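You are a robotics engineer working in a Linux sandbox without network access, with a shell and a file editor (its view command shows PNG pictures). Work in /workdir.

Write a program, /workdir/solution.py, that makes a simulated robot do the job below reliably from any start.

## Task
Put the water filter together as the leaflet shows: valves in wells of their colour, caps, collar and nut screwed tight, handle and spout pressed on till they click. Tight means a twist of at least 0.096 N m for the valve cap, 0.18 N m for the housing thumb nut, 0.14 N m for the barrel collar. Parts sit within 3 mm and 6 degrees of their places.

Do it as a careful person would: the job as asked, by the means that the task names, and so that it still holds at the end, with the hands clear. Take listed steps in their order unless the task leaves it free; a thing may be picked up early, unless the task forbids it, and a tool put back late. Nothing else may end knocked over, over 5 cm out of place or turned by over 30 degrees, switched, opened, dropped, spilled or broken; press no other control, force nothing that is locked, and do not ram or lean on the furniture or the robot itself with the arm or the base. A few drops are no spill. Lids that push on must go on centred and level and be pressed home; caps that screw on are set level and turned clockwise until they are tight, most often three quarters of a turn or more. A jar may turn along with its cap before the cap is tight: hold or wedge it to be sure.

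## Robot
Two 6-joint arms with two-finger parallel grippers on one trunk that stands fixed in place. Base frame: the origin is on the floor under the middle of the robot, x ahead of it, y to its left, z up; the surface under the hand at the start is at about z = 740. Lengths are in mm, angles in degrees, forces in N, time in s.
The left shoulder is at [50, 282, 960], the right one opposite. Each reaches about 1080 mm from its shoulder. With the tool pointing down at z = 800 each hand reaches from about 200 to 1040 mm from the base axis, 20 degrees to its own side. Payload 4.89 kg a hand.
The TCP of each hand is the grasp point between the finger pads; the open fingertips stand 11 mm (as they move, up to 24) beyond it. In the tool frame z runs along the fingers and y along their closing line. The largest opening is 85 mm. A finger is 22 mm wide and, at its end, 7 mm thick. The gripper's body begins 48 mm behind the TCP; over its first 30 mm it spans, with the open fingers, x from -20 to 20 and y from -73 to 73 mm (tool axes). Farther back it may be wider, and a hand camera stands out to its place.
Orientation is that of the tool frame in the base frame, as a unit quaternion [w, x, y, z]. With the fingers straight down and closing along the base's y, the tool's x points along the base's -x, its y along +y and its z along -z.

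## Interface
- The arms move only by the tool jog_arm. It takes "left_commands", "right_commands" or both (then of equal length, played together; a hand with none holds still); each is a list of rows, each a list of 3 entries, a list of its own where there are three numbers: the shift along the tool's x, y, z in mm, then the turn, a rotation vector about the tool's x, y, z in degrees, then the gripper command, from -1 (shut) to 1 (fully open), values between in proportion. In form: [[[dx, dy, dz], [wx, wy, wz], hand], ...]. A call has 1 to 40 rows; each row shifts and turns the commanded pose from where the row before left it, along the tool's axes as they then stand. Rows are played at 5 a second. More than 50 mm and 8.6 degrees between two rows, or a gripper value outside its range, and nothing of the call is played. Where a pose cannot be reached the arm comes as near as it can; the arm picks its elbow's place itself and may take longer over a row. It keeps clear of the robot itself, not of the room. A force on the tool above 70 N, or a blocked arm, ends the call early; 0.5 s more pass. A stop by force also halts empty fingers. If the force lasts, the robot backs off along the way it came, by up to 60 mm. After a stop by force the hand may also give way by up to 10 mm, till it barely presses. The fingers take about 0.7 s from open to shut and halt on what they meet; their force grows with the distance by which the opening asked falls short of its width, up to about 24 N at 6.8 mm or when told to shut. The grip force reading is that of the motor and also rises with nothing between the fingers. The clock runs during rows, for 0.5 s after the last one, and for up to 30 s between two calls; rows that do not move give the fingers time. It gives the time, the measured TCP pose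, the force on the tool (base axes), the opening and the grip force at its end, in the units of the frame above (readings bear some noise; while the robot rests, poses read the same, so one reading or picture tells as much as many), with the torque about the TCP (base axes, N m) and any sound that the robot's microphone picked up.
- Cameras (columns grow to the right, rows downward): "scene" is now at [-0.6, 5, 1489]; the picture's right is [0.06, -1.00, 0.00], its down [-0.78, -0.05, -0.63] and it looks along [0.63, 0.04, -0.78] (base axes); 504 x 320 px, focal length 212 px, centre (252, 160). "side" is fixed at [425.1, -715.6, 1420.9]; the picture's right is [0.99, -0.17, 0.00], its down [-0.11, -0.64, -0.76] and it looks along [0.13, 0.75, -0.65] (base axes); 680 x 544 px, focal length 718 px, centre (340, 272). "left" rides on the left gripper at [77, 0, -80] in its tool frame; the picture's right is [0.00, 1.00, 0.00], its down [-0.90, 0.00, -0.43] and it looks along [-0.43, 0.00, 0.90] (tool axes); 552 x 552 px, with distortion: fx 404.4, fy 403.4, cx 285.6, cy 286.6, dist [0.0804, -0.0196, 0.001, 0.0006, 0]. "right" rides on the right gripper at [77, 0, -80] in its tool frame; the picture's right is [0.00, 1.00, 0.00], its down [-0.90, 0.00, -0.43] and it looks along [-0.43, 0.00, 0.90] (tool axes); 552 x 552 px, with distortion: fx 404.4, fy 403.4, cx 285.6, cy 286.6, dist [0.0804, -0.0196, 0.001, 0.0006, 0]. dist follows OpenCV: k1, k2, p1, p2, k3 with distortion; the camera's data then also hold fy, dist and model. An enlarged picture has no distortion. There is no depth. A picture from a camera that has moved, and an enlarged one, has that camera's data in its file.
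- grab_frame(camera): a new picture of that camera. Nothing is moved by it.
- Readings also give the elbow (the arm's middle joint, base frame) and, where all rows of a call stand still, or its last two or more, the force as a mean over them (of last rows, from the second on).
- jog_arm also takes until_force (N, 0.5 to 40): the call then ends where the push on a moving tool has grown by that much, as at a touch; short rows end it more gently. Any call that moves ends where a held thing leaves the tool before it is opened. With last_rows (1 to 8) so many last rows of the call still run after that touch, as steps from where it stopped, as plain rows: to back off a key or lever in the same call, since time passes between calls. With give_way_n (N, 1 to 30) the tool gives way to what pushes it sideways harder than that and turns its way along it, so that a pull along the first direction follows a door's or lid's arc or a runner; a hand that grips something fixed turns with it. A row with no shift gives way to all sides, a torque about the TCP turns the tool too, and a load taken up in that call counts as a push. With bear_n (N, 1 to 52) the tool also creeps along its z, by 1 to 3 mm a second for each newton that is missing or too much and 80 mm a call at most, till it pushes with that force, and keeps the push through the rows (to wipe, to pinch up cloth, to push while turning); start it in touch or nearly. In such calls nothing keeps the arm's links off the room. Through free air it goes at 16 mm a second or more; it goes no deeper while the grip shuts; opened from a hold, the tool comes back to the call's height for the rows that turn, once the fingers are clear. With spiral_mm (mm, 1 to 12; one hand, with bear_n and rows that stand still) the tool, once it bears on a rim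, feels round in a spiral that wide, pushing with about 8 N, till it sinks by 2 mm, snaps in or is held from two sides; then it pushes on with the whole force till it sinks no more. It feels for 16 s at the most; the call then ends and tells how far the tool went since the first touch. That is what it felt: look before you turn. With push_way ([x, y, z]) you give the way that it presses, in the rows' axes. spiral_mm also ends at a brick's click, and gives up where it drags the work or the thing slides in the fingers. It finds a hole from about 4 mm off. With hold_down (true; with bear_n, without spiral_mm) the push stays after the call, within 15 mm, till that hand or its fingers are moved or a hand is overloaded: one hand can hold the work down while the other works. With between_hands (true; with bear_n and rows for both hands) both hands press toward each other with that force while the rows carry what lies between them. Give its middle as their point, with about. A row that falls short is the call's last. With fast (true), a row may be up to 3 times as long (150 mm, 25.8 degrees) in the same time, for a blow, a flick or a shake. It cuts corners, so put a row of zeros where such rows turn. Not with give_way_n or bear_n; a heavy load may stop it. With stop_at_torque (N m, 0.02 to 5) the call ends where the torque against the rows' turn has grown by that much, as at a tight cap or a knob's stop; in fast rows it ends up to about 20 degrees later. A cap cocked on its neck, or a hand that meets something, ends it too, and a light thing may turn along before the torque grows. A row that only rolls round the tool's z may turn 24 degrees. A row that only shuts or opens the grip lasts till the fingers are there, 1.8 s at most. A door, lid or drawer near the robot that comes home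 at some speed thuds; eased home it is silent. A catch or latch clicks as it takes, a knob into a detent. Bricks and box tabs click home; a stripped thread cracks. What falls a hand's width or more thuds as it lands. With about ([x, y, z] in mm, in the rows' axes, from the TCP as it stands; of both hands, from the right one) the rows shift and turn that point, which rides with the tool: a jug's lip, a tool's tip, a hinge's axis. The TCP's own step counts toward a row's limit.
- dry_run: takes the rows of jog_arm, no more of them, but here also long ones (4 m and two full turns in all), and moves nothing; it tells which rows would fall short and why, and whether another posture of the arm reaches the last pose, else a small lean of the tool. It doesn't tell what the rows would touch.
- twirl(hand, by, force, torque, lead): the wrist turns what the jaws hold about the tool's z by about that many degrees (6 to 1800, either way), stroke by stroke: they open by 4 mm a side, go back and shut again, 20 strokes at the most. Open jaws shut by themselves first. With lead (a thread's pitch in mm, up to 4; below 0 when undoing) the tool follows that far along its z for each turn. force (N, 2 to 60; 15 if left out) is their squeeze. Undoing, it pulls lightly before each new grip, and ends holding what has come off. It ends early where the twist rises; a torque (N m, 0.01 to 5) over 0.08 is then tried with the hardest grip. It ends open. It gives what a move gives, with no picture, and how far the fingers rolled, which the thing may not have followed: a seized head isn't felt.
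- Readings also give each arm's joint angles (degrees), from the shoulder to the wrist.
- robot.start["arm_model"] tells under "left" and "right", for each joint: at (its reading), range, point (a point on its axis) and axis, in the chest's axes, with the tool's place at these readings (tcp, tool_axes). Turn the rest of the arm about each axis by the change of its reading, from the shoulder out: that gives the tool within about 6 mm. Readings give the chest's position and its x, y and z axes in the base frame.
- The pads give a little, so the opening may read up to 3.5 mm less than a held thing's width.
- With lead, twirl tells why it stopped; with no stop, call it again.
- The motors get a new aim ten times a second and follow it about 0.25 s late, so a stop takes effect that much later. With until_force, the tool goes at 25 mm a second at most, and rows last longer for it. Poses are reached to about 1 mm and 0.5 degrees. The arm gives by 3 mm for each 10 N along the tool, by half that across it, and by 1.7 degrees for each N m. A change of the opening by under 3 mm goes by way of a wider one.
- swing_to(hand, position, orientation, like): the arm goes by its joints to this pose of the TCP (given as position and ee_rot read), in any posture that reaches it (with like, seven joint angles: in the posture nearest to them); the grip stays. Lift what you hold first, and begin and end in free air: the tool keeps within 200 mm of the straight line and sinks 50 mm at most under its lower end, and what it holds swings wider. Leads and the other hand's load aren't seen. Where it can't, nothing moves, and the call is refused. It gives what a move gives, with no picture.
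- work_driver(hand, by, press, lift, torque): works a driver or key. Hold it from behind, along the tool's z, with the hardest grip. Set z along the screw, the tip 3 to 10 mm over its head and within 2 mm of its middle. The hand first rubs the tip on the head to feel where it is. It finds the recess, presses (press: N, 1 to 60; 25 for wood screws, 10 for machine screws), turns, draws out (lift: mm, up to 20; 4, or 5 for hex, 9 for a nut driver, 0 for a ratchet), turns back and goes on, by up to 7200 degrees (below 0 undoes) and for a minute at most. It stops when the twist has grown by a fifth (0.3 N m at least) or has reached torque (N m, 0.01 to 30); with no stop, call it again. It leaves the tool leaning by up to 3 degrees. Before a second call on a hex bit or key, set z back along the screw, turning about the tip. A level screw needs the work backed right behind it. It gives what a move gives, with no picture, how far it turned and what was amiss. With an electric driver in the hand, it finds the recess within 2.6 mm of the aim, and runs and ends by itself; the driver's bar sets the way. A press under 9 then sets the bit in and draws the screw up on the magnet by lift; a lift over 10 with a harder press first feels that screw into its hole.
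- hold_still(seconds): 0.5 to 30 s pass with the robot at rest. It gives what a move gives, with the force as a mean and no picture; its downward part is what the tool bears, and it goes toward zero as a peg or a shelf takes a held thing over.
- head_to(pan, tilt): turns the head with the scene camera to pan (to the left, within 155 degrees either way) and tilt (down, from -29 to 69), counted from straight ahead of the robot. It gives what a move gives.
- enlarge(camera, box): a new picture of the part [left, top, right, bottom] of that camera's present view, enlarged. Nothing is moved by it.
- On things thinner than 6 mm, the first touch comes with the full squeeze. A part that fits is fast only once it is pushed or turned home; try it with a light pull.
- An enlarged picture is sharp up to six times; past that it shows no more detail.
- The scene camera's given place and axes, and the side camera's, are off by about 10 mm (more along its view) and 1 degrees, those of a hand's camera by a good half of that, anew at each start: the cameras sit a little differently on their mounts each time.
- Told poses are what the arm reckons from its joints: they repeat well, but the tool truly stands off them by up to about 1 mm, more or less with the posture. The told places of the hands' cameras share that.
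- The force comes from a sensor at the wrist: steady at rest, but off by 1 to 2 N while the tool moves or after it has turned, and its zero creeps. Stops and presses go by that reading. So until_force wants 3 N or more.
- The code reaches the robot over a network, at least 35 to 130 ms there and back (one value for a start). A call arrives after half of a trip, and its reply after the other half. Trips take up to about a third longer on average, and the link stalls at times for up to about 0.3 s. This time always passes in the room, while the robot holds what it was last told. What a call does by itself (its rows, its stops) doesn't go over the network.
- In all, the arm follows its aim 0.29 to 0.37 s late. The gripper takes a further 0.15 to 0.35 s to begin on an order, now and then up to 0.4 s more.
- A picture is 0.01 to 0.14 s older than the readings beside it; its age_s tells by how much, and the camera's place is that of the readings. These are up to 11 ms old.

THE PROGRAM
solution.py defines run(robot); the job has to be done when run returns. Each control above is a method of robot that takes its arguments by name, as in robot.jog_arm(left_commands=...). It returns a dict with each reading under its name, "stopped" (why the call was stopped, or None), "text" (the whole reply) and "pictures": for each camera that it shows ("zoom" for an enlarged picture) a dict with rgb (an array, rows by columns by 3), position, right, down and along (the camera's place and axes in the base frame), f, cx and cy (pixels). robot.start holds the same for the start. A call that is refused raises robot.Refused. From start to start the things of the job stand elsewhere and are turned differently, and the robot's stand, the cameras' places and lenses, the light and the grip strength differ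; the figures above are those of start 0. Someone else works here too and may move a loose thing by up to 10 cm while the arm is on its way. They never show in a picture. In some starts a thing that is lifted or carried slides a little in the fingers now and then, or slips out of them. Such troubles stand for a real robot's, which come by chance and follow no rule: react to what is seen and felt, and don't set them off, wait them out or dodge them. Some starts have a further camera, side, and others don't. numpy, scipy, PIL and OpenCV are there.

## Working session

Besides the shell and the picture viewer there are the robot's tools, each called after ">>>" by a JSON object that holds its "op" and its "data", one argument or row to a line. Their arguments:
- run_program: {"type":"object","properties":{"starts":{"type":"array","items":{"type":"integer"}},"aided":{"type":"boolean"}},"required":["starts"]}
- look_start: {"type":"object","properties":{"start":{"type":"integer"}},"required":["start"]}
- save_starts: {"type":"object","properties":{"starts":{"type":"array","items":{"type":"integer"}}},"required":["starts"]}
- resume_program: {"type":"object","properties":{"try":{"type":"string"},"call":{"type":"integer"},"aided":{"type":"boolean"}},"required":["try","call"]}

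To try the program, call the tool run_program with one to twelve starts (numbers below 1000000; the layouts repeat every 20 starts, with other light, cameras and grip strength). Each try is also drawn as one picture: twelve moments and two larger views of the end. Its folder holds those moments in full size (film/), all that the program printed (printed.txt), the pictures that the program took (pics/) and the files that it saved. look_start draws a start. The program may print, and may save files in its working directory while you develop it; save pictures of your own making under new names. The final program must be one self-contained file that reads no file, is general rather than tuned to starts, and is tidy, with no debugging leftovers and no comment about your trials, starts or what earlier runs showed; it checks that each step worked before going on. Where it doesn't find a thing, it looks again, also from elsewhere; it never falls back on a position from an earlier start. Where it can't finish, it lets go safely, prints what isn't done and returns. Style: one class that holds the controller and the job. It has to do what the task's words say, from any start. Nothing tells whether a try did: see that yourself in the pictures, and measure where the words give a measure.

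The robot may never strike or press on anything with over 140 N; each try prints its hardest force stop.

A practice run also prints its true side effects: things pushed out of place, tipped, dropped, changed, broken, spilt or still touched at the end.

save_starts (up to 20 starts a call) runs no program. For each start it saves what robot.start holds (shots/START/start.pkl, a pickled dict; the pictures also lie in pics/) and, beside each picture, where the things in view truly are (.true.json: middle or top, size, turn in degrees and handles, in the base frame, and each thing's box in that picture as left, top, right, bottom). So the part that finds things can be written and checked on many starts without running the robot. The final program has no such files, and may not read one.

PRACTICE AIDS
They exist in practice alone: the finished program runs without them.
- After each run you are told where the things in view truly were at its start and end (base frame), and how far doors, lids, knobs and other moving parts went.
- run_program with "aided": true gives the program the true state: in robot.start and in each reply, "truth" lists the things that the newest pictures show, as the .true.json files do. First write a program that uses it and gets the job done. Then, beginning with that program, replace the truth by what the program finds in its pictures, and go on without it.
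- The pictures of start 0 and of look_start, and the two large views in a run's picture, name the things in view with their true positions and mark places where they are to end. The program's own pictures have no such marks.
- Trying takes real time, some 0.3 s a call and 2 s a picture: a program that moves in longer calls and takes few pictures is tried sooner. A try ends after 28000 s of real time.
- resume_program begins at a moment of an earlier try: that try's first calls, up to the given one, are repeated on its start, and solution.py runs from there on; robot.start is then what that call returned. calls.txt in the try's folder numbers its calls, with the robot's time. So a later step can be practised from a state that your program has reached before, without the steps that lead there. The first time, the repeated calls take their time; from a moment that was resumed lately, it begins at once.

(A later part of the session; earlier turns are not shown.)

```bash
cd /workdir; cat > /tmp/a.py <<'E'
import pickle, json, glob, numpy as np
d=pickle.load(open('shots/0/start.pkl','rb'))
for k,v in d.items():
    if k=='pictures':
        for c,p in v.items(): print(c,{a:(b.shape if a=='rgb' else b) for a,b in p.items()})
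    else: print(k,v)
for s in range(20):
    T={}
    for f in glob.glob(f'shots/{s}/pics/*.true.json'):
        for t in json.load(open(f))['things']:
            T[(t['name'],tuple(t['centre']))]=t
    print('---',s)
    for k in sorted(T):
        t=T[k]; print('  ',t['name'],t['centre'],t['size'],t['yaw'],t['tilt'],t['foot_top_z'],{a:b for a,b in t.items() if a not in('name','centre','size','yaw','tilt','foot_top_z','box')})
E
python3 /tmp/a.py
```

```text
stopped None
text time_s: 0.0
left_position: [635.9, 244.5, 1002.6]
left_ee_rot: [0.0, 0.0, 1.0, 0.0]
left_force: [0.0, 0.0, 0.0]
left_ft_torque: [0.0, 0.0, 0.0]
left_gripper_width: 85.3
left_grip_force: 0.0
left_joint angles: [4.1, 15.7, 0.0, 92.8, 108.6, 90.0, 4.1]
left_elbow: [174.1, 405.0, 1368.9]
right_position: [572.1, -205.6, 1061.2]
right_ee_rot: [-0.001, 0.0, 1.0, 0.001]
right_force: [0.0, 0.0, 0.0]
right_ft_torque: [0.0, 0.0, 0.0]
right_gripper_width: 85.3
right_grip_force: 0.1
right_joint angles: [8.7, 7.4, 0.0, 94.1, 101.5, 89.9, 8.7]
right_elbow: [113.1, -404.9, 1381.0]
chest position: [0.2, 0.1, 960.1]
chest axes: [[1.0, 0.0, 0.0], [0.0, 1.0, 0.0], [0.0, 0.0, 1.0]]
head pan, tilt: [3.4, 51.0]
time_s 0.0
left_position [635.9, 244.5, 1002.6]
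left_ee_rot [0.0, 0.0, 1.0, 0.0]
left_force [0.0, 0.0, 0.0]
left_ft_torque [0.0, 0.0, 0.0]
left_gripper_width 85.3
left_grip_force 0.0
left_joint angles [4.1, 15.7, 0.0, 92.8, 108.6, 90.0, 4.1]
left_elbow [174.1, 405.0, 1368.9]
right_position [572.1, -205.6, 1061.2]
right_ee_rot [-0.001, 0.0, 1.0, 0.001]
right_force [0.0, 0.0, 0.0]
right_ft_torque [0.0, 0.0, 0.0]
right_gripper_width 85.3
right_grip_force 0.1
right_joint angles [8.7, 7.4, 0.0, 94.1, 101.5, 89.9, 8.7]
right_elbow [113.1, -404.9, 1381.0]
chest position [0.2, 0.1, 960.1]
chest axes [[1.0, 0.0, 0.0], [0.0, 1.0, 0.0], [0.0, 0.0, 1.0]]
head pan, tilt [3.4, 51.0]
scene {'position': array([-6.000e-01,  5.000e+00,  1.489e+03]), 'right': array([ 0.0595, -0.9982,  0.    ]), 'down': array([-0.7762, -0.0463, -0.6288]), 'along': array([ 0.6277,  0.0374, -0.7776]), 'f': 212.5, 'cx': 252.0, 'cy': 160.0, 'age_s': 0.029, 'rgb': (320, 504, 3)}
right {'position': array([ 495. , -206.1, 1141.9]), 'right': array([-0.0012,  1.    ,  0.0014]), 'down': array([9.035e-01, 5.000e-04, 4.286e-01]), 'along': array([ 0.4286,  0.0019, -0.9035]), 'f': 404.4, 'cx': 285.6, 'cy': 286.6, 'fy': 403.4, 'dist': array([ 0.0804, -0.0196,  0.001 ,  0.0006,  0.    ]), 'model': 'radial', 'age_s': 0.029, 'rgb': (552, 552, 3)}
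left {'position': array([ 558.6,  243.5, 1082. ]), 'right': array([-1.2e-03,  1.0e+00,  2.0e-04]), 'down': array([0.9028, 0.0011, 0.43  ]), 'along': array([ 4.300e-01,  7.000e-04, -9.028e-01]), 'f': 404.4, 'cx': 285.6, 'cy': 286.6, 'fy': 403.4, 'dist': array([ 0.0804, -0.0196,  0.001 ,  0.0006,  0.    ]), 'model': 'radial', 'age_s': 0.028, 'rgb': (552, 552, 3)}
side {'position': array([ 425.1, -715.6, 1420.9]), 'right': array([ 0.9851, -0.172 ,  0.    ]), 'down': array([-0.1119, -0.6409, -0.7594]), 'along': array([ 0.1306,  0.7481, -0.6506]), 'f': 718.5, 'cx': 340.0, 'cy': 272.0, 'age_s': 0.047, 'rgb': (544, 680, 3)}
arm_model {'left': {'at': [4.1, 15.69, 0.0, 92.84, 108.57, 90.0, 4.13], 'range': [[-170.0, 170.0], [-95.0, 112.0], [0.0, 0.0], [2.0, 164.0], [-66.0, 273.0], [-170.0, 170.0], [-175.0, 175.0]], 'point': [[60.0, 420.0, 0.0], [50.1, 282.4, 0.0], [50.1, 282.4, 0.0], [174.1, 404.8, 409.2], [544.9, 378.2, 284.6], [535.8, 251.6, 284.6], [635.6, 244.4, 184.6]], 'axis': [[0.0, 0.0, -1.0], [0.0715, 0.9974, 0.0], [0.0, 0.0, 0.0], [0.0715, 0.9974, 0.0], [-0.0715, -0.9974, 0.0], [0.9974, -0.0715, 0.0007], [-0.0007, 0.0001, 1.0]], 'slides': [False, False, False, False, False, False, False], 'tcp': [635.7, 244.4, 42.6], 'tool_axes': [[-1.0, -0.0005, -0.0007], [-0.0005, 1.0, -0.0001], [0.0007, -0.0001, -1.0]]}, 'right': {'at': [8.7, 7.4, 0.0, 94.12, 101.47, 89.93, 8.67], 'range': [[-170.0, 170.0], [-95.0, 112.0], [0.0, 0.0], [2.0, 164.0], [-66.0, 273.0], [-170.0, 170.0], [-175.0, 175.0]], 'point': [[60.0, -420.0, 0.0], [39.1, -283.6, 0.0], [39.1, -283.6, 0.0], [113.0, -404.8, 421.5], [492.7, -346.7, 343.2], [473.5, -221.1, 343.2], [572.2, -205.9, 243.1]], 'axis': [[0.0, 0.0, 1.0], [-0.1513, 0.9885, 0.0], [0.0, 0.0, 0.0], [-0.1513, 0.9885, 0.0], [0.1513, -0.9885, 0.0], [-0.9885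, -0.1513, 0.0009], [-0.0011, 0.001, -1.0]], 'slides': [False, False, False, False, False, False, False], 'tcp': [572.1, -205.7, 101.1], 'tool_axes': [[-1.0, -0.0005, 0.0011], [-0.0005, 1.0, 0.001], [-0.0011, 0.001, -1.0]]}}
--- 0
   barrel collar [569.0, 232.0, 748.0] [49.0, 49.0, 17.0] -54.0 0 [740.0, 757.0] {}
   blue valve [749.0, -7.0, 751.0] [13.0, 13.0, 22.0] -108.0 0 [740.0, 762.0] {}
   carbon core [743.0, -52.0, 775.0] [22.0, 22.0, 70.0] 64.0 0 [740.0, 809.0] {}
   ceramic element [713.0, -148.0, 775.0] [42.0, 42.0, 70.0] -143.0 0 [740.0, 810.0] {}
   filter base [616.0, -50.0, 801.0] [308.0, 75.0, 123.0] -89.0 0 [740.0, 863.0] {}
   filter housing [466.0, -294.0, 782.0] [53.0, 53.0, 84.0] -79.0 0 [740.0, 823.0] {}
   housing thumb nut [602.0, -247.0, 747.0] [30.0, 30.0, 15.0] -63.0 0 [740.0, 755.0] {}
   piston [701.0, 170.0, 806.0] [26.0, 26.0, 112.0] -65.0 0 [750.0, 862.0] {}
   piston stand [701.0, 170.0, 752.0] [60.0, 60.0, 24.0] -65.0 0 [740.0, 764.0] {}
   pump handle [426.0, 93.0, 756.0] [42.0, 42.0, 33.0] -54.0 0 [740.0, 773.0] {}
   red valve [523.0, 103.0, 751.0] [13.0, 13.0, 22.0] -133.0 0 [740.0, 762.0] {}
   seal [469.0, -200.0, 760.0] [42.0, 42.0, 5.0] -123.0 0 [758.0, 763.0] {}
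   seal [507.0, -141.0, 760.0] [42.0, 42.0, 5.0] -123.0 0 [758.0, 763.0] {}
   spout [636.0, -321.0, 771.0] [50.0, 23.0, 62.0] -77.0 0 [740.0, 802.0] {}
   valve cap [457.0, 319.0, 753.0] [31.0, 31.0, 27.0] -60.0 0 [740.0, 767.0] {}
   valve cap [518.0, 15.0, 753.0] [31.0, 31.0, 27.0] 80.0 0 [740.0, 767.0] {}
--- 1
   barrel collar [536.0, 379.0, 748.0] [49.0, 49.0, 17.0] 119.0 0 [740.0, 757.0] {}
   blue valve [424.0, -47.0, 751.0] [13.0, 13.0, 22.0] -117.0 0 [740.0, 762.0] {}
   carbon core [322.0, -295.0, 775.0] [22.0, 22.0, 70.0] 98.0 0 [740.0, 809.0] {}
   ceramic element [433.0, -298.0, 775.0] [42.0, 42.0, 70.0] -92.0 0 [740.0, 810.0] {}
   filter base [514.0, -76.0, 801.0] [308.0, 75.0, 123.0] 81.0 0 [740.0, 863.0] {}
   filter housing [611.0, -312.0, 782.0] [53.0, 53.0, 84.0] 149.0 0 [740.0, 823.0] {}
   housing thumb nut [376.0, -318.0, 747.0] [30.0, 30.0, 15.0] 4.0 0 [740.0, 755.0] {}
   piston [577.0, 242.0, 806.0] [26.0, 26.0, 112.0] -107.0 0 [750.0, 862.0] {}
   piston stand [577.0, 242.0, 752.0] [60.0, 60.0, 24.0] -107.0 0 [740.0, 764.0] {}
   pump handle [377.0, 108.0, 756.0] [42.0, 42.0, 33.0] 38.0 0 [740.0, 773.0] {}
   red valve [646.0, 231.0, 751.0] [13.0, 13.0, 22.0] 40.0 0 [740.0, 762.0] {}
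   seal [368.0, -149.0, 760.0] [42.0, 42.0, 5.0] -74.0 0 [758.0, 763.0] {}
   seal [388.0, -217.0, 760.0] [42.0, 42.0, 5.0] -74.0 0 [758.0, 763.0] {}
   spout [523.0, 160.0, 771.0] [50.0, 23.0, 62.0] 31.0 0 [740.0, 802.0] {}
   valve cap [383.0, 299.0, 753.0] [31.0, 31.0, 27.0] 67.0 0 [740.0, 767.0] {}
   valve cap [390.0, 233.0, 753.0] [31.0, 31.0, 27.0] 167.0 0 [740.0, 767.0] {}
--- 2
   barrel collar [415.0, 319.0, 748.0] [49.0, 49.0, 17.0] 162.0 0 [740.0, 757.0] {}
   blue valve [434.0, 261.0, 751.0] [13.0, 13.0, 22.0] -3.0 0 [740.0, 762.0] {}
   carbon core [515.0, -259.0, 775.0] [22.0, 22.0, 70.0] -14.0 0 [740.0, 809.0] {}
   ceramic element [508.0, -170.0, 775.0] [42.0, 42.0, 70.0] -157.0 0 [740.0, 810.0] {}
   filter base [604.0, -5.0, 801.0] [308.0, 75.0, 123.0] -92.0 0 [740.0, 863.0] {}
   filter housing [380.0, -347.0, 782.0] [53.0, 53.0, 84.0] -158.0 0 [740.0, 823.0] {}
   housing thumb nut [427.0, -207.0, 747.0] [30.0, 30.0, 15.0] -172.0 0 [740.0, 755.0] {}
   piston [702.0, 172.0, 806.0] [26.0, 26.0, 112.0] -76.0 0 [750.0, 862.0] {}
   piston stand [702.0, 172.0, 752.0] [60.0, 60.0, 24.0] -76.0 0 [740.0, 764.0] {}
   pump handle [639.0, 261.0, 756.0] [42.0, 42.0, 33.0] 128.0 0 [740.0, 773.0] {}
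   red valve [395.0, 415.0, 751.0] [13.0, 13.0, 22.0] 118.0 0 [740.0, 762.0] {}
   seal [397.0, -51.0, 760.0] [42.0, 42.0, 5.0] -70.0 0 [758.0, 763.0] {}
   seal [421.0, -117.0, 760.0] [42.0, 42.0, 5.0] -70.0 0 [758.0, 763.0] {}
   spout [417.0, -271.0, 771.0] [50.0, 23.0, 62.0] 41.0 0 [740.0, 802.0] {}
   valve cap [490.0, 203.0, 753.0] [31.0, 31.0, 27.0] 0.0 0 [740.0, 767.0] {}
   valve cap [596.0, 184.0, 753.0] [31.0, 31.0, 27.0] 3.0 0 [740.0, 767.0] {}
--- 3
   barrel collar [503.0, 80.0, 748.0] [49.0, 49.0, 17.0] 78.0 0 [740.0, 757.0] {}
   blue valve [650.0, 179.0, 751.0] [13.0, 13.0, 22.0] 78.0 0 [740.0, 762.0] {}
   carbon core [476.0, -234.0, 775.0] [22.0, 22.0, 70.0] 107.0 0 [740.0, 809.0] {}
   ceramic element [615.0, -347.0, 775.0] [42.0, 42.0, 70.0] -77.0 0 [740.0, 810.0] {}
   filter base [646.0, -6.0, 801.0] [308.0, 75.0, 123.0] 76.0 0 [740.0, 863.0] {}
   filter housing [797.0, -291.0, 782.0] [53.0, 53.0, 84.0] 26.0 0 [740.0, 823.0] {}
   housing thumb nut [764.0, -125.0, 747.0] [30.0, 30.0, 15.0] 26.0 0 [740.0, 755.0] {}
   piston [783.0, 205.0, 806.0] [26.0, 26.0, 112.0] -78.0 0 [750.0, 862.0] {}
   pump handle [499.0, 316.0, 756.0] [42.0, 42.0, 33.0] -34.0 0 [740.0, 773.0] {}
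   red valve [825.0, -47.0, 751.0] [13.0, 13.0, 22.0] 91.0 0 [740.0, 762.0] {}
   seal [522.0, -159.0, 760.0] [42.0, 42.0, 5.0] -90.0 0 [758.0, 763.0] {}
   seal [522.0, -89.0, 760.0] [42.0, 42.0, 5.0] -90.0 0 [758.0, 763.0] {}
   seal rest [522.0, -124.0, 753.0] [130.0, 60.0, 26.0] -90.0 0 [740.0, 766.0] {}
   spout [512.0, 201.0, 771.0] [50.0, 23.0, 62.0] 170.0 0 [740.0, 802.0] {}
   valve cap [680.0, 327.0, 753.0] [31.0, 31.0, 27.0] 75.0 0 [740.0, 767.0] {}
   valve cap [875.0, 338.0, 753.0] [31.0, 31.0, 27.0] 156.0 0 [740.0, 767.0] {}
--- 4
   barrel collar [402.0, 418.0, 748.0] [49.0, 49.0, 17.0] 92.0 0 [740.0, 757.0] {}
   blue valve [431.0, 73.0, 751.0] [13.0, 13.0, 22.0] 38.0 0 [740.0, 762.0] {}
   carbon core [560.0, -123.0, 775.0] [22.0, 22.0, 70.0] -114.0 0 [740.0, 809.0] {}
   ceramic element [632.0, -154.0, 775.0] [42.0, 42.0, 70.0] -144.0 0 [740.0, 810.0] {}
   filter base [590.0, 94.0, 801.0] [308.0, 75.0, 123.0] -83.0 0 [740.0, 863.0] {}
   filter housing [460.0, -140.0, 782.0] [53.0, 53.0, 84.0] -90.0 0 [740.0, 823.0] {}
   housing thumb nut [497.0, 93.0, 747.0] [30.0, 30.0, 15.0] 70.0 0 [740.0, 755.0] {}
   piston [606.0, 348.0, 806.0] [26.0, 26.0, 112.0] -126.0 0 [750.0, 862.0] {}
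   piston stand [606.0, 348.0, 752.0] [60.0, 60.0, 24.0] -126.0 0 [740.0, 764.0] {}
   pump handle [504.0, 475.0, 756.0] [42.0, 42.0, 33.0] 30.0 0 [740.0, 773.0] {}
   red valve [325.0, 111.0, 751.0] [13.0, 13.0, 22.0] 133.0 0 [740.0, 762.0] {}
   seal [379.0, -107.0, 760.0] [42.0, 42.0, 5.0] -94.0 0 [758.0, 763.0] {}
   seal [384.0, -37.0, 760.0] [42.0, 42.0, 5.0] -94.0 0 [758.0, 763.0] {}
   spout [387.0, -234.0, 771.0] [50.0, 23.0, 62.0] 49.0 0 [740.0, 802.0] {}
   valve cap [324.0, 172.0, 753.0] [31.0, 31.0, 27.0] 40.0 0 [740.0, 767.0] {}
   valve cap [385.0, 259.0, 753.0] [31.0, 31.0, 27.0] -139.0 0 [740.0, 767.0] {}
--- 5
   barrel collar [423.0, 489.0, 748.0] [49.0, 49.0, 17.0] -106.0 0 [740.0, 757.0] {}
   blue valve [244.0, -2.0, 751.0] [13.0, 13.0, 22.0] 39.0 0 [740.0, 762.0] {}
   carbon core [597.0, 66.0, 775.0] [22.0, 22.0, 70.0] -124.0 0 [740.0, 809.0] {}
   ceramic element [568.0, -265.0, 775.0] [42.0, 42.0, 70.0] -2.0 0 [740.0, 810.0] {}
   filter base [444.0, 46.0, 801.0] [308.0, 75.0, 123.0] -87.0 0 [740.0, 863.0] {}
   filter housing [543.0, 149.0, 782.0] [53.0, 53.0, 84.0] 145.0 0 [740.0, 823.0] {}
   housing thumb nut [348.0, 189.0, 747.0] [30.0, 30.0, 15.0] -72.0 0 [740.0, 755.0] {}
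   leaflet [769.0, -1.0, 873.0] [420.0, 193.0, 265.0] -90.0 0 [740.0, 1005.0] {}
   piston [524.0, 323.0, 806.0] [26.0, 26.0, 112.0] -60.0 0 [750.0, 862.0] {}
   pump handle [313.0, 266.0, 756.0] [42.0, 42.0, 33.0] 156.0 0 [740.0, 773.0] {}
   red valve [357.0, -200.0, 751.0] [13.0, 13.0, 22.0] 3.0 0 [740.0, 762.0] {}
   seal [319.0, -98.0, 760.0] [42.0, 42.0, 5.0] -90.0 0 [758.0, 763.0] {}
   seal [319.0, -28.0, 760.0] [42.0, 42.0, 5.0] -90.0 0 [758.0, 763.0] {}
   spout [413.0, 272.0, 771.0] [50.0, 23.0, 62.0] 151.0 0 [740.0, 802.0] {}
   valve cap [272.0, 164.0, 753.0] [31.0, 31.0, 27.0] 107.0 0 [740.0, 767.0] {}
   valve cap [606.0, 249.0, 753.0] [31.0, 31.0, 27.0] -124.0 0 [740.0, 767.0] {}
--- 6
   barrel collar [481.0, 477.0, 748.0] [49.0, 49.0, 17.0] 41.0 0 [740.0, 757.0] {}
   blue valve [366.0, 188.0, 751.0] [13.0, 13.0, 22.0] -17.0 0 [740.0, 762.0] {}
   carbon core [419.0, 161.0, 775.0] [22.0, 22.0, 70.0] -21.0 0 [740.0, 809.0] {}
   ceramic element [358.0, 54.0, 775.0] [42.0, 42.0, 70.0] -11.0 0 [740.0, 810.0] {}
   filter base [591.0, 81.0, 801.0] [308.0, 75.0, 123.0] -65.0 0 [740.0, 863.0] {}
   filter housing [527.0, -303.0, 782.0] [53.0, 53.0, 84.0] 96.0 0 [740.0, 823.0] {}
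   housing thumb nut [374.0, -185.0, 747.0] [30.0, 30.0, 15.0] 89.0 0 [740.0, 755.0] {}
   piston [568.0, 308.0, 806.0] [26.0, 26.0, 112.0] -59.0 0 [750.0, 862.0] {}
   pump handle [608.0, 528.0, 756.0] [42.0, 42.0, 33.0] -178.0 0 [740.0, 773.0] {}
   red valve [370.0, 243.0, 751.0] [13.0, 13.0, 22.0] 79.0 0 [740.0, 762.0] {}
   seal [439.0, 3.0, 760.0] [42.0, 42.0, 5.0] -90.0 0 [758.0, 763.0] {}
   seal [440.0, -67.0, 760.0] [42.0, 42.0, 5.0] -90.0 0 [758.0, 763.0] {}
   seal rest [439.0, -32.0, 753.0] [130.0, 60.0, 26.0] -90.0 0 [740.0, 766.0] {}
   spout [349.0, -66.0, 771.0] [50.0, 23.0, 62.0] -22.0 0 [740.0, 802.0] {}
   valve cap [568.0, 431.0, 753.0] [31.0, 31.0, 27.0] 74.0 0 [740.0, 767.0] {}
   valve cap [630.0, 389.0, 753.0] [31.0, 31.0, 27.0] -86.0 0 [740.0, 767.0] {}
--- 7
   barrel collar [315.0, 296.0, 748.0] [49.0, 49.0, 17.0] -81.0 0 [740.0, 757.0] {}
   blue valve [467.0, 352.0, 751.0] [13.0, 13.0, 22.0] -151.0 0 [740.0, 762.0] {}
   carbon core [503.0, 195.0, 775.0] [22.0, 22.0, 70.0] -23.0 0 [740.0, 809.0] {}
   ceramic element [498.0, -166.0, 775.0] [42.0, 42.0, 70.0] 161.0 0 [740.0, 810.0] {}
   filter base [431.0, 70.0, 801.0] [308.0, 75.0, 123.0] -91.0 0 [740.0, 863.0] {}
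   filter housing [578.0, -2.0, 782.0] [53.0, 53.0, 84.0] 13.0 0 [740.0, 823.0] {}
   housing thumb nut [250.0, -182.0, 747.0] [30.0, 30.0, 15.0] -68.0 0 [740.0, 755.0] {}
   leaflet [728.0, 2.0, 873.0] [420.0, 193.0, 265.0] -89.0 0 [740.0, 1005.0] {}
   piston [505.0, 275.0, 806.0] [26.0, 26.0, 112.0] -96.0 0 [750.0, 862.0] {}
   pump handle [605.0, 310.0, 756.0] [42.0, 42.0, 33.0] 98.0 0 [740.0, 773.0] {}
   red valve [257.0, 105.0, 751.0] [13.0, 13.0, 22.0] 161.0 0 [740.0, 762.0] {}
   seal [329.0, -46.0, 760.0] [42.0, 42.0, 5.0] -85.0 0 [758.0, 763.0] {}
   seal [336.0, -115.0, 760.0] [42.0, 42.0, 5.0] -85.0 0 [758.0, 763.0] {}
   spout [328.0, 139.0, 771.0] [50.0, 23.0, 62.0] 110.0 0 [740.0, 802.0] {}
   valve cap [364.0, 382.0, 753.0] [31.0, 31.0, 27.0] -10.0 0 [740.0, 767.0] {}
   valve cap [408.0, 269.0, 753.0] [31.0, 31.0, 27.0] -110.0 0 [740.0, 767.0] {}
--- 8
   barrel collar [567.0, 397.0, 748.0] [49.0, 49.0, 17.0] -10.0 0 [740.0, 757.0] {}
   blue valve [844.0, 296.0, 751.0] [13.0, 13.0, 22.0] 11.0 0 [740.0, 762.0] {}
   carbon core [661.0, -131.0, 775.0] [22.0, 22.0, 70.0] 98.0 0 [740.0, 809.0] {}
   ceramic element [527.0, -266.0, 775.0] [42.0, 42.0, 70.0] 169.0 0 [740.0, 810.0] {}
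   filter base [658.0, 64.0, 801.0] [308.0, 75.0, 123.0] -97.0 0 [740.0, 863.0] {}
   filter housing [716.0, -286.0, 782.0] [53.0, 53.0, 84.0] -175.0 0 [740.0, 823.0] {}
   housing thumb nut [748.0, -58.0, 747.0] [30.0, 30.0, 15.0] 84.0 0 [740.0, 755.0] {}
< truncated lines 191-192 >
...0.0, 24.0] -82.0 0 [740.0, 764.0] {}
   pump handle [501.0, 308.0, 756.0] [42.0, 42.0, 33.0] 179.0 0 [740.0, 773.0] {}
   red valve [811.0, 349.0, 751.0] [13.0, 13.0, 22.0] -58.0 0 [740.0, 762.0] {}
   seal [541.0, -109.0, 760.0] [42.0, 42.0, 5.0] -90.0 0 [758.0, 763.0] {}
   seal [541.0, -39.0, 760.0] [42.0, 42.0, 5.0] -90.0 0 [758.0, 763.0] {}
   spout [762.0, 213.0, 771.0] [50.0, 23.0, 62.0] 172.0 0 [740.0, 802.0] {}
   valve cap [442.0, 248.0, 753.0] [31.0, 31.0, 27.0] -22.0 0 [740.0, 767.0] {}
   valve cap [482.0, 132.0, 753.0] [31.0, 31.0, 27.0] -167.0 0 [740.0, 767.0] {}
--- 9
   barrel collar [364.0, 298.0, 748.0] [49.0, 49.0, 17.0] 176.0 0 [740.0, 757.0] {}
   blue valve [633.0, -251.0, 751.0] [13.0, 13.0, 22.0] -159.0 0 [740.0, 762.0] {}
   carbon core [438.0, -90.0, 775.0] [22.0, 22.0, 70.0] -26.0 0 [740.0, 809.0] {}
   ceramic element [629.0, -175.0, 775.0] [42.0, 42.0, 70.0] -157.0 0 [740.0, 810.0] {}
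   filter base [514.0, -44.0, 801.0] [308.0, 75.0, 123.0] -92.0 0 [740.0, 863.0] {}
   filter housing [653.0, 5.0, 782.0] [53.0, 53.0, 84.0] 163.0 0 [740.0, 823.0] {}
   housing thumb nut [478.0, -298.0, 747.0] [30.0, 30.0, 15.0] 165.0 0 [740.0, 755.0] {}
   piston [448.0, 224.0, 806.0] [26.0, 26.0, 112.0] -92.0 0 [750.0, 862.0] {}
   piston stand [448.0, 224.0, 752.0] [60.0, 60.0, 24.0] -92.0 0 [740.0, 764.0] {}
   pump handle [619.0, -83.0, 756.0] [42.0, 42.0, 33.0] -169.0 0 [740.0, 773.0] {}
   red valve [415.0, 92.0, 751.0] [13.0, 13.0, 22.0] -47.0 0 [740.0, 762.0] {}
   seal [356.0, -160.0, 760.0] [42.0, 42.0, 5.0] -67.0 0 [758.0, 763.0] {}
   seal [383.0, -224.0, 760.0] [42.0, 42.0, 5.0] -67.0 0 [758.0, 763.0] {}
   spout [353.0, 118.0, 771.0] [50.0, 23.0, 62.0] 180.0 0 [740.0, 802.0] {}
   valve cap [363.0, 47.0, 753.0] [31.0, 31.0, 27.0] 17.0 0 [740.0, 767.0] {}
   valve cap [432.0, 142.0, 753.0] [31.0, 31.0, 27.0] 105.0 0 [740.0, 767.0] {}
--- 10
   barrel collar [537.0, 428.0, 748.0] [49.0, 49.0, 17.0] 52.0 0 [740.0, 757.0] {}
   blue valve [246.0, -28.0, 751.0] [13.0, 13.0, 22.0] 147.0 0 [740.0, 762.0] {}
   carbon core [322.0, -145.0, 775.0] [22.0, 22.0, 70.0] 165.0 0 [740.0, 809.0] {}
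   ceramic element [393.0, -246.0, 775.0] [42.0, 42.0, 70.0] 169.0 0 [740.0, 810.0] {}
   filter base [530.0, 95.0, 801.0] [308.0, 75.0, 123.0] -75.0 0 [740.0, 863.0] {}
   filter housing [621.0, -146.0, 782.0] [53.0, 53.0, 84.0] -90.0 0 [740.0, 823.0] {}
   housing thumb nut [529.0, -249.0, 747.0] [30.0, 30.0, 15.0] 69.0 0 [740.0, 755.0] {}
   piston [390.0, 289.0, 806.0] [26.0, 26.0, 112.0] -92.0 0 [750.0, 862.0] {}
   piston stand [390.0, 289.0, 752.0] [60.0, 60.0, 24.0] -92.0 0 [740.0, 764.0] {}
   pump handle [554.0, 302.0, 756.0] [42.0, 42.0, 33.0] -110.0 0 [740.0, 773.0] {}
   red valve [393.0, 74.0, 751.0] [13.0, 13.0, 22.0] 22.0 0 [740.0, 762.0] {}
   seal [308.0, 21.0, 760.0] [42.0, 42.0, 5.0] -79.0 0 [758.0, 763.0] {}
   seal [321.0, -48.0, 760.0] [42.0, 42.0, 5.0] -79.0 0 [758.0, 763.0] {}
   spout [402.0, -124.0, 771.0] [50.0, 23.0, 62.0] 135.0 0 [740.0, 802.0] {}
   valve cap [264.0, 323.0, 753.0] [31.0, 31.0, 27.0] 16.0 0 [740.0, 767.0] {}
   valve cap [321.0, 506.0, 753.0] [31.0, 31.0, 27.0] 50.0 0 [740.0, 767.0] {}
--- 11
   barrel collar [743.0, 286.0, 748.0] [49.0, 49.0, 17.0] -6.0 0 [740.0, 757.0] {}
   blue valve [691.0, -126.0, 751.0] [13.0, 13.0, 22.0] -162.0 0 [740.0, 762.0] {}
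   carbon core [777.0, -264.0, 775.0] [22.0, 22.0, 70.0] 0.0 0 [740.0, 809.0] {}
   ceramic element [675.0, -323.0, 775.0] [42.0, 42.0, 70.0] 7.0 0 [740.0, 810.0] {}
   filter base [702.0, 62.0, 801.0] [308.0, 75.0, 123.0] 120.0 0 [740.0, 863.0] {}
   filter housing [651.0, -204.0, 782.0] [53.0, 53.0, 84.0] 18.0 0 [740.0, 823.0] {}
   housing thumb nut [728.0, -220.0, 747.0] [30.0, 30.0, 15.0] -26.0 0 [740.0, 755.0] {}
   piston [656.0, 290.0, 806.0] [26.0, 26.0, 112.0] -81.0 0 [750.0, 862.0] {}
   pump handle [460.0, 143.0, 756.0] [42.0, 42.0, 33.0] 30.0 0 [740.0, 773.0] {}
   red valve [740.0, 397.0, 751.0] [13.0, 13.0, 22.0] 154.0 0 [740.0, 762.0] {}
   seal [502.0, -145.0, 760.0] [42.0, 42.0, 5.0] -109.0 0 [758.0, 763.0] {}
   seal [525.0, -79.0, 760.0] [42.0, 42.0, 5.0] -109.0 0 [758.0, 763.0] {}
   seal rest [514.0, -112.0, 753.0] [130.0, 60.0, 26.0] -109.0 0 [740.0, 766.0] {}
   spout [559.0, 351.0, 771.0] [50.0, 23.0, 62.0] 57.0 0 [740.0, 802.0] {}
   valve cap [501.0, 208.0, 753.0] [31.0, 31.0, 27.0] 60.0 0 [740.0, 767.0] {}
   valve cap [535.0, 139.0, 753.0] [31.0, 31.0, 27.0] 97.0 0 [740.0, 767.0] {}
--- 12
   barrel collar [726.0, 353.0, 748.0] [49.0, 49.0, 17.0] -151.0 0 [740.0, 757.0] {}
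   blue valve [381.0, 128.0, 751.0] [13.0, 13.0, 22.0] 53.0 0 [740.0, 762.0] {}
   carbon core [639.0, 150.0, 775.0] [22.0, 22.0, 70.0] -24.0 0 [740.0, 809.0] {}
   ceramic element [588.0, -158.0, 775.0] [42.0, 42.0, 70.0] -97.0 0 [740.0, 810.0] {}
   filter base [530.0, 37.0, 801.0] [308.0, 75.0, 123.0] -92.0 0 [740.0, 863.0] {}
   filter housing [715.0, 145.0, 782.0] [53.0, 53.0, 84.0] -149.0 0 [740.0, 823.0] {}
   housing thumb nut [442.0, -261.0, 747.0] [30.0, 30.0, 15.0] 149.0 0 [740.0, 755.0] {}
   piston [720.0, 230.0, 806.0] [26.0, 26.0, 112.0] -92.0 0 [750.0, 862.0] {}
   pump handle [417.0, 467.0, 756.0] [42.0, 42.0, 33.0] 179.0 0 [740.0, 773.0] {}
   red valve [629.0, -58.0, 751.0] [13.0, 13.0, 22.0] 174.0 0 [740.0, 762.0] {}
   seal [423.0, -156.0, 760.0] [42.0, 42.0, 5.0] -97.0 0 [758.0, 763.0] {}
   seal [432.0, -87.0, 760.0] [42.0, 42.0, 5.0] -97.0 0 [758.0, 763.0] {}
   seal rest [427.0, -122.0, 753.0] [130.0, 60.0, 26.0] -97.0 0 [740.0, 766.0] {}
   spout [348.0, -98.0, 771.0] [50.0, 23.0, 62.0] 179.0 0 [740.0, 802.0] {}
   valve cap [519.0, 458.0, 753.0] [31.0, 31.0, 27.0] -40.0 0 [740.0, 767.0] {}
   valve cap [542.0, 319.0, 753.0] [31.0, 31.0, 27.0] 141.0 0 [740.0, 767.0] {}
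--- 13
   barrel collar [439.0, 144.0, 748.0] [49.0, 49.0, 17.0] 179.0 0 [740.0, 757.0] {}
   blue valve [606.0, -18.0, 751.0] [13.0, 13.0, 22.0] -80.0 0 [740.0, 762.0] {}
   carbon core [524.0, -302.0, 775.0] [22.0, 22.0, 70.0] -103.0 0 [740.0, 809.0] {}
   ceramic element [600.0, -279.0, 775.0] [42.0, 42.0, 70.0] -150.0 0 [740.0, 810.0] {}
   filter base [487.0, -108.0, 801.0] [308.0, 75.0, 123.0] -99.0 0 [740.0, 863.0] {}
   filter housing [445.0, -360.0, 782.0] [53.0, 53.0, 84.0] 153.0 0 [740.0, 823.0] {}
   housing thumb nut [585.0, -422.0, 747.0] [30.0, 30.0, 15.0] 99.0 0 [740.0, 755.0] {}
   piston [611.0, 156.0, 806.0] [26.0, 26.0, 112.0] -101.0 0 [750.0, 862.0] {}
   piston stand [611.0, 156.0, 752.0] [60.0, 60.0, 24.0] -101.0 0 [740.0, 764.0] {}
   pump handle [332.0, -6.0, 756.0] [42.0, 42.0, 33.0] 109.0 0 [740.0, 773.0] {}
   red valve [513.0, 88.0, 751.0] [13.0, 13.0, 22.0] 164.0 0 [740.0, 762.0] {}
   seal [332.0, -255.0, 760.0] [42.0, 42.0, 5.0] -101.0 0 [758.0, 763.0] {}
   seal [346.0, -186.0, 760.0] [42.0, 42.0, 5.0] -101.0 0 [758.0, 763.0] {}
   spout [308.0, 72.0, 771.0] [50.0, 23.0, 62.0] 22.0 0 [740.0, 802.0] {}
   valve cap [340.0, 223.0, 753.0] [31.0, 31.0, 27.0] 64.0 0 [740.0, 767.0] {}
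   valve cap [651.0, -7.0, 753.0] [31.0, 31.0, 27.0] -8.0 0 [740.0, 767.0] {}
--- 14
   barrel collar [627.0, 249.0, 748.0] [49.0, 49.0, 17.0] 24.0 0 [740.0, 757.0] {}
   blue valve [354.0, 151.0, 751.0] [13.0, 13.0, 22.0] 55.0 0 [740.0, 762.0] {}
   carbon core [311.0, -92.0, 775.0] [22.0, 22.0, 70.0] 168.0 0 [740.0, 809.0] {}
   ceramic element [549.0, -321.0, 775.0] [42.0, 42.0, 70.0] 175.0 0 [740.0, 810.0] {}
   filter base [521.0, -88.0, 801.0] [308.0, 75.0, 123.0] 115.0 0 [740.0, 863.0] {}
   filter housing [462.0, -355.0, 782.0] [53.0, 53.0, 84.0] -69.0 0 [740.0, 823.0] {}
   housing thumb nut [390.0, -366.0, 747.0] [30.0, 30.0, 15.0] 11.0 0 [740.0, 755.0] {}
   leaflet [752.0, -143.0, 873.0] [420.0, 193.0, 265.0] -88.0 0 [740.0, 1005.0] {}
   piston [561.0, 150.0, 806.0] [26.0, 26.0, 112.0] -113.0 0 [750.0, 862.0] {}
   pump handle [466.0, 131.0, 756.0] [42.0, 42.0, 33.0] 71.0 0 [740.0, 773.0] {}
   red valve [434.0, 218.0, 751.0] [13.0, 13.0, 22.0] 87.0 0 [740.0, 762.0] {}
   seal [369.0, -254.0, 760.0] [42.0, 42.0, 5.0] -95.0 0 [758.0, 763.0] {}
   seal [375.0, -184.0, 760.0] [42.0, 42.0, 5.0] -95.0 0 [758.0, 763.0] {}
   spout [306.0, 181.0, 771.0] [50.0, 23.0, 62.0] -74.0 0 [740.0, 802.0] {}
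   valve cap [511.0, 350.0, 753.0] [31.0, 31.0, 27.0] -25.0 0 [740.0, 767.0] {}
   valve cap [677.0, 116.0, 753.0] [31.0, 31.0, 27.0] -118.0 0 [740.0, 767.0] {}
--- 15
   barrel collar [490.0, 162.0, 748.0] [49.0, 49.0, 17.0] -171.0 0 [740.0, 757.0] {}
   blue valve [490.0, -54.0, 751.0] [13.0, 13.0, 22.0] 56.0 0 [740.0, 762.0] {}
   carbon core [598.0, 165.0, 775.0] [22.0, 22.0, 70.0] -33.0 0 [740.0, 809.0] {}
   ceramic element [700.0, -100.0, 775.0] [42.0, 42.0, 70.0] -96.0 0 [740.0, 810.0] {}
   filter base [607.0, -25.0, 801.0] [308.0, 75.0, 123.0] -90.0 0 [740.0, 863.0] {}
   filter housing [552.0, -250.0, 782.0] [53.0, 53.0, 84.0] -76.0 0 [740.0, 823.0] {}
   housing thumb nut [659.0, -236.0, 747.0] [30.0, 30.0, 15.0] 100.0 0 [740.0, 755.0] {}
   piston [667.0, 218.0, 806.0] [26.0, 26.0, 112.0] -73.0 0 [750.0, 862.0] {}
   pump handle [485.0, 82.0, 756.0] [42.0, 42.0, 33.0] -179.0 0 [740.0, 773.0] {}
   red valve [414.0, 83.0, 751.0] [13.0, 13.0, 22.0] 125.0 0 [740.0, 762.0] {}
   seal [466.0, -111.0, 760.0] [42.0, 42.0, 5.0] -88.0 0 [758.0, 763.0] {}
   seal [469.0, -181.0, 760.0] [42.0, 42.0, 5.0] -88.0 0 [758.0, 763.0] {}
   seal rest [468.0, -146.0, 753.0] [130.0, 60.0, 26.0] -88.0 0 [740.0, 766.0] {}
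   spout [415.0, -294.0, 771.0] [50.0, 23.0, 62.0] -7.0 0 [740.0, 802.0] {}
   valve cap [467.0, 227.0, 753.0] [31.0, 31.0, 27.0] -151.0 0 [740.0, 767.0] {}
   valve cap [703.0, 67.0, 753.0] [31.0, 31.0, 27.0] 129.0 0 [740.0, 767.0] {}
--- 16
   barrel collar [413.0, 506.0, 748.0] [49.0, 49.0, 17.0] -76.0 0 [740.0, 757.0] {}
   blue valve [300.0, -107.0, 751.0] [13.0, 13.0, 22.0] -37.0 0 [740.0, 762.0] {}
   carbon core [583.0, -68.0, 775.0] [22.0, 22.0, 70.0] 142.0 0 [740.0, 809.0] {}
   ceramic element [374.0, -171.0, 775.0] [42.0, 42.0, 70.0] 15.0 0 [740.0, 810.0] {}
   filter base [509.0, 89.0, 801.0] [308.0, 75.0, 123.0] -91.0 0 [740.0, 863.0] {}
   filter housing [265.0, -47.0, 782.0] [53.0, 53.0, 84.0] -107.0 0 [740.0, 824.0] {}
   housing thumb nut [303.0, 65.0, 747.0] [30.0, 30.0, 15.0] 1.0 0 [740.0, 755.0] {}
   piston [621.0, 359.0, 806.0] [26.0, 26.0, 112.0] -73.0 0 [750.0, 862.0] {}
   piston stand [621.0, 359.0, 752.0] [60.0, 60.0, 24.0] -73.0 0 [740.0, 764.0] {}
   pump handle [351.0, 286.0, 756.0] [42.0, 42.0, 33.0] -90.0 0 [740.0, 773.0] {}
   red valve [355.0, 398.0, 751.0] [13.0, 13.0, 22.0] 67.0 0 [740.0, 762.0] {}
   seal [393.0, 14.0, 760.0] [42.0, 42.0, 5.0] -74.0 0 [758.0, 763.0] {}
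   seal [411.0, -54.0, 760.0] [42.0, 42.0, 5.0] -74.0 0 [758.0, 763.0] {}
   spout [541.0, 301.0, 771.0] [50.0, 23.0, 62.0] 14.0 0 [740.0, 802.0] {}
   valve cap [413.0, 300.0, 753.0] [31.0, 31.0, 27.0] 48.0 0 [740.0, 767.0] {}
   valve cap [488.0, 440.0, 753.0] [31.0, 31.0, 27.0] 99.0 0 [740.0, 767.0] {}
--- 17
   barrel collar [552.0, 234.0, 748.0] [49.0, 49.0, 17.0] -155.0 0 [740.0, 757.0] {}
   blue valve [442.0, 79.0, 751.0] [13.0, 13.0, 22.0] -108.0 0 [740.0, 762.0] {}
   carbon core [405.0, -257.0, 775.0] [22.0, 22.0, 70.0] 95.0 0 [740.0, 809.0] {}
   ceramic element [675.0, -27.0, 775.0] [42.0, 42.0, 70.0] 91.0 0 [740.0, 810.0] {}
   filter base [585.0, -8.0, 801.0] [308.0, 75.0, 123.0] -92.0 0 [740.0, 863.0] {}
   filter housing [609.0, -226.0, 782.0] [53.0, 53.0, 84.0] 44.0 0 [740.0, 823.0] {}
   housing thumb nut [626.0, -312.0, 747.0] [30.0, 30.0, 15.0] 14.0 0 [740.0, 755.0] {}
   piston [759.0, 205.0, 806.0] [26.0, 26.0, 112.0] -87.0 0 [750.0, 862.0] {}
   pump handle [465.0, 167.0, 756.0] [42.0, 42.0, 33.0] -70.0 0 [740.0, 773.0] {}
   red valve [699.0, 345.0, 751.0] [13.0, 13.0, 22.0] 163.0 0 [740.0, 762.0] {}
   seal [486.0, -142.0, 760.0] [42.0, 42.0, 5.0] -88.0 0 [758.0, 763.0] {}
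   seal [489.0, -212.0, 760.0] [42.0, 42.0, 5.0] -88.0 0 [758.0, 763.0] {}
   seal rest [487.0, -177.0, 753.0] [130.0, 60.0, 26.0] -88.0 0 [740.0, 766.0] {}
   spout [725.0, -201.0, 771.0] [50.0, 23.0, 62.0] 132.0 0 [740.0, 802.0] {}
   valve cap [629.0, 299.0, 753.0] [31.0, 31.0, 27.0] -55.0 0 [740.0, 767.0] {}
   valve cap [674.0, 166.0, 753.0] [31.0, 31.0, 27.0] 98.0 0 [740.0, 767.0] {}
--- 18
   barrel collar [539.0, 237.0, 748.0] [49.0, 49.0, 17.0] -76.0 0 [740.0, 757.0] {}
   blue valve [650.0, 109.0, 751.0] [13.0, 13.0, 22.0] -132.0 0 [740.0, 762.0] {}
   carbon core [484.0, -72.0, 775.0] [22.0, 22.0, 70.0] -3.0 0 [740.0, 809.0] {}
   ceramic element [665.0, -135.0, 775.0] [42.0, 42.0, 70.0] 77.0 0 [740.0, 810.0] {}
   filter base [572.0, 10.0, 801.0] [308.0, 75.0, 123.0] -88.0 0 [740.0, 863.0] {}
   filter housing [521.0, -290.0, 782.0] [53.0, 53.0, 84.0] 37.0 0 [740.0, 823.0] {}
   housing thumb nut [606.0, -344.0, 747.0] [30.0, 30.0, 15.0] 105.0 0 [740.0, 755.0] {}
   piston [670.0, 187.0, 806.0] [26.0, 26.0, 112.0] -74.0 0 [750.0, 862.0] {}
   pump handle [708.0, 0.0, 756.0] [42.0, 42.0, 33.0] -127.0 0 [740.0, 773.0] {}
   red valve [343.0, 294.0, 751.0] [13.0, 13.0, 22.0] 30.0 0 [740.0, 762.0] {}
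   seal [408.0, -136.0, 760.0] [42.0, 42.0, 5.0] -83.0 0 [758.0, 763.0] {}
   seal [416.0, -205.0, 760.0] [42.0, 42.0, 5.0] -83.0 0 [758.0, 763.0] {}
   seal rest [412.0, -170.0, 753.0] [130.0, 60.0, 26.0] -83.0 0 [740.0, 766.0] {}
   spout [351.0, -43.0, 771.0] [50.0, 23.0, 62.0] 139.0 0 [740.0, 802.0] {}
   valve cap [448.0, 142.0, 753.0] [31.0, 31.0, 27.0] -10.0 0 [740.0, 767.0] {}
   valve cap [620.0, 265.0, 753.0] [31.0, 31.0, 27.0] 82.0 0 [740.0, 767.0] {}
--- 19
   barrel collar [427.0, 224.0, 748.0] [49.0, 49.0, 17.0] -152.0 0 [740.0, 757.0] {}
   blue valve [313.0, -80.0, 751.0] [13.0, 13.0, 22.0] 20.0 0 [740.0, 762.0] {}
   carbon core [512.0, -349.0, 775.0] [22.0, 22.0, 70.0] -107.0 0 [740.0, 809.0] {}
   ceramic element [441.0, -419.0, 775.0] [42.0, 42.0, 70.0] 85.0 0 [740.0, 810.0] {}
   filter base [560.0, -37.0, 801.0] [308.0, 75.0, 123.0] 79.0 0 [740.0, 863.0] {}
   filter housing [428.0, 31.0, 782.0] [53.0, 53.0, 84.0] 90.0 0 [740.0, 823.0] {}
   housing thumb nut [257.0, -239.0, 747.0] [30.0, 30.0, 15.0] -151.0 0 [740.0, 755.0] {}
   piston [566.0, 172.0, 806.0] [26.0, 26.0, 112.0] -99.0 0 [750.0, 862.0] {}
   piston stand [566.0, 172.0, 752.0] [60.0, 60.0, 24.0] -99.0 0 [740.0, 764.0] {}
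   pump handle [338.0, 96.0, 756.0] [42.0, 42.0, 33.0] 166.0 0 [740.0, 773.0] {}
   red valve [261.0, 308.0, 751.0] [13.0, 13.0, 22.0] -59.0 0 [740.0, 762.0] {}
   seal [397.0, -210.0, 760.0] [42.0, 42.0, 5.0] -95.0 0 [758.0, 763.0] {}
   seal [404.0, -140.0, 760.0] [42.0, 42.0, 5.0] -95.0 0 [758.0, 763.0] {}
   spout [279.0, 198.0, 771.0] [50.0, 23.0, 62.0] -11.0 0 [740.0, 802.0] {}
   valve cap [369.0, 354.0, 753.0] [31.0, 31.0, 27.0] 67.0 0 [740.0, 767.0] {}
   valve cap [509.0, 310.0, 753.0] [31.0, 31.0, 27.0] -64.0 0 [740.0, 767.0] {}
```

```bash
cd /workdir; mkdir -p v; cat > /tmp/b.py <<'E'
from PIL import Image
for g in range(4):
    W=Image.new('RGB',(680*3,544*2))
    for i in range(6):
        s=g*6+i
        if s<20: W.paste(Image.open(f'shots/{s}/pics/000_side.png'),(680*(i%3),544*(i//3)))
    W.save(f'v/side{g}.png')
E
python3 /tmp/b.py; python3 -c "import cv2,scipy,numpy;print(cv2.__version__,scipy.__version__,numpy.__version__)"; python3 -c "import torch" ; python3 -c "import sklearn"; python3 -c "import matplotlib"; which gcc
```

```text
4.12.0 1.16.1 2.3.5Traceback (most recent call last):
  File "<string>", line 1, in <module>
    import torch
ModuleNotFoundError: No module named 'torch'
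Traceback (most recent call last):
  File "<string>", line 1, in <module>
    import sklearn
ModuleNotFoundError: No module named 'sklearn'
Traceback (most recent call last):
  File "<string>", line 1, in <module>
    import matplotlib
ModuleNotFoundError: No module named 'matplotlib'
which: no gcc in (/usr/local/sbin:/usr/local/bin:/usr/sbin:/usr/bin:/sbin:/bin)
```

View /workdir/v/side0.png

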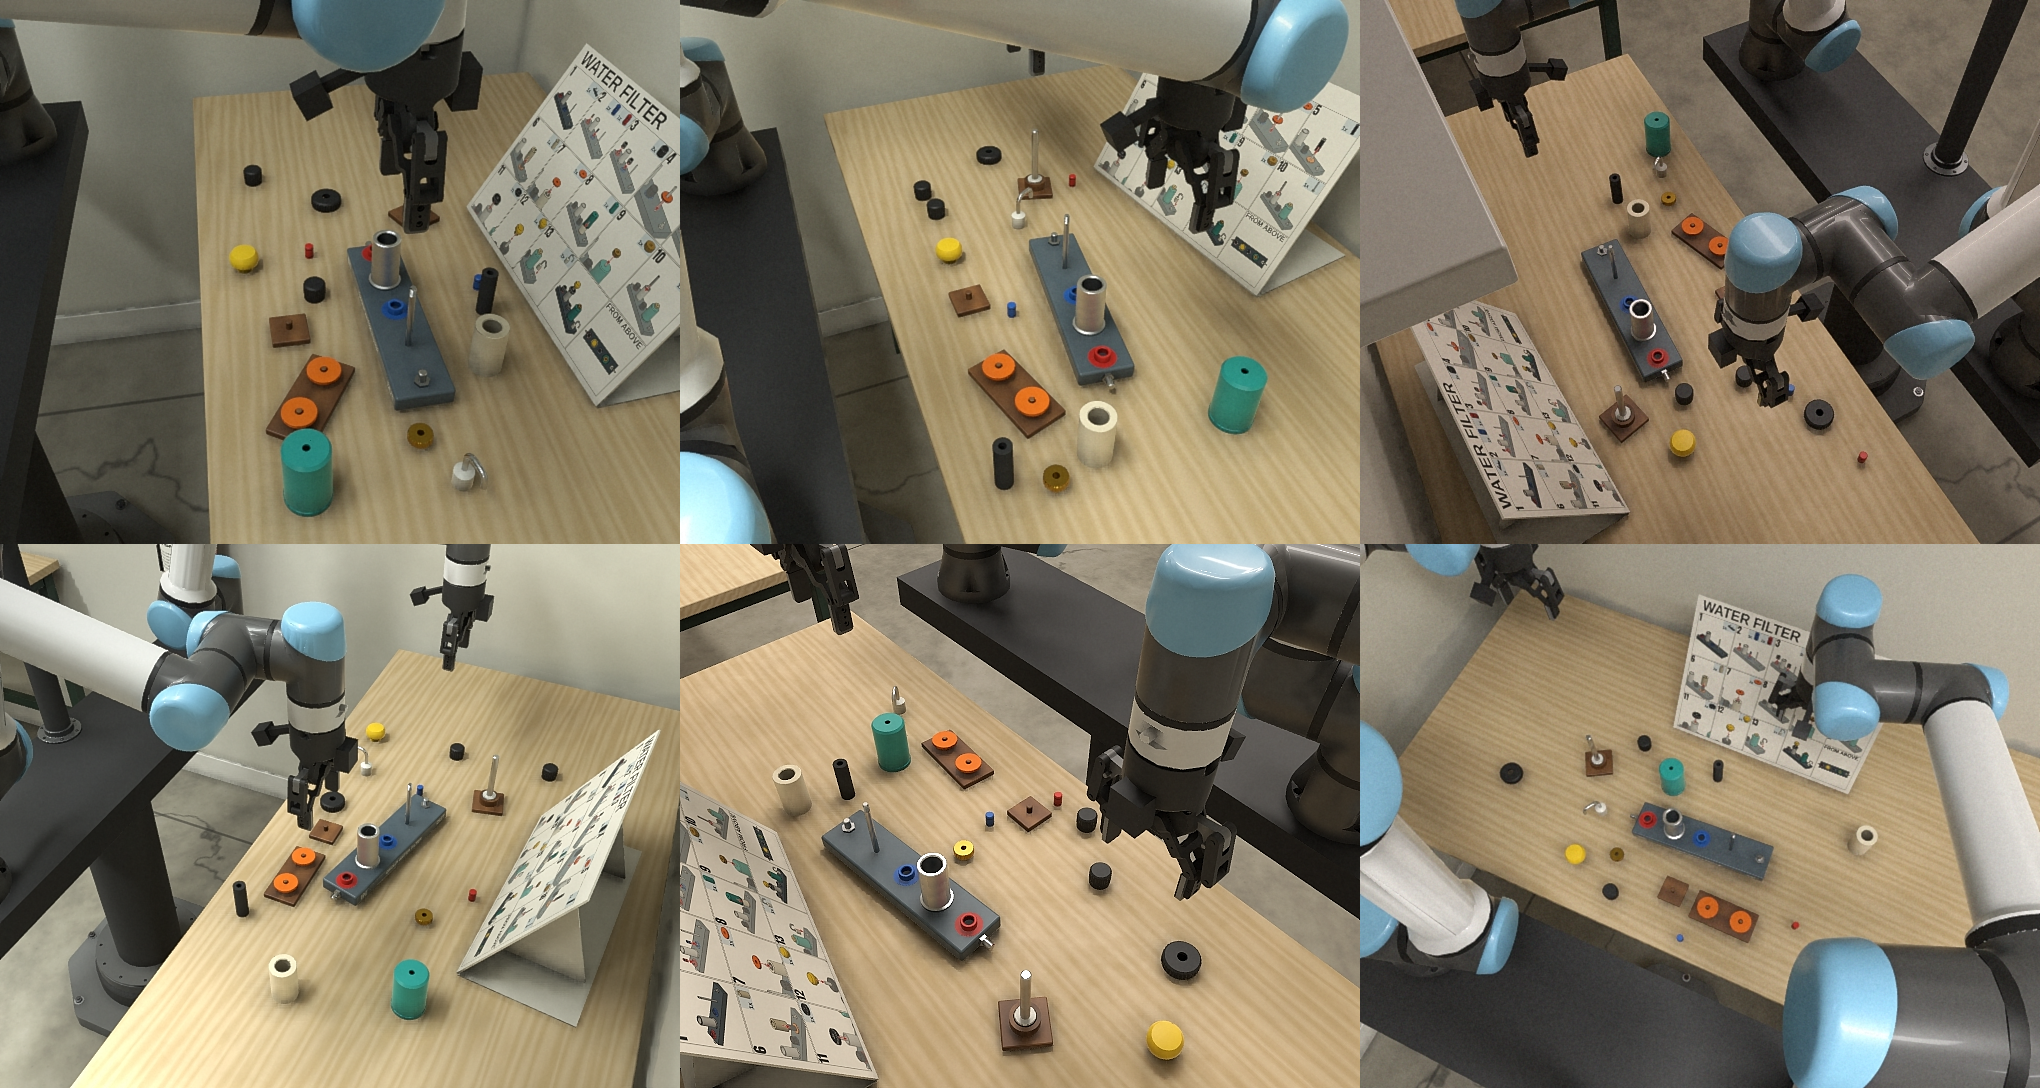

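```bash
cd /workdir; cat > solution.py <<'E'
import numpy as np
from PIL import Image
def run(robot):
    print([m for m in dir(robot) if not m.startswith('_')])
    r=robot.head_to(pan=0,tilt=38)
    print(r['text'], r['pictures'].keys())
    r=robot.jog_arm(right_commands=[[[15,-20,0],[0,0,0],1]]*10)
    print(r['text'], r['pictures'].keys(), r.keys())
    r=robot.grab_frame(camera='scene')
    p=r['pictures']['scene']
    print(r['text'])
    def proj(P):
        d=np.array(P)-p['position']
        return p['cx']+p['f']*d@p['right']/(d@p['along']),p['cy']+p['f']*d@p['down']/(d@p['along'])
    print(r.get('truth'))
    a=proj([865,210,1005]);b=proj([672,-212,740])
    print(a,b)
    l,t,rr,bb=a[0]-6,a[1]-4,b[0]+6,b[1]+4
    r=robot.enlarge(camera='scene',box=[int(l),int(t),int(rr),int(bb)])
    print(r['text'],{k:(v.shape if k=='rgb' else v) for k,v in r['pictures']['zoom'].items()})
E
```

```text
(no output)
```

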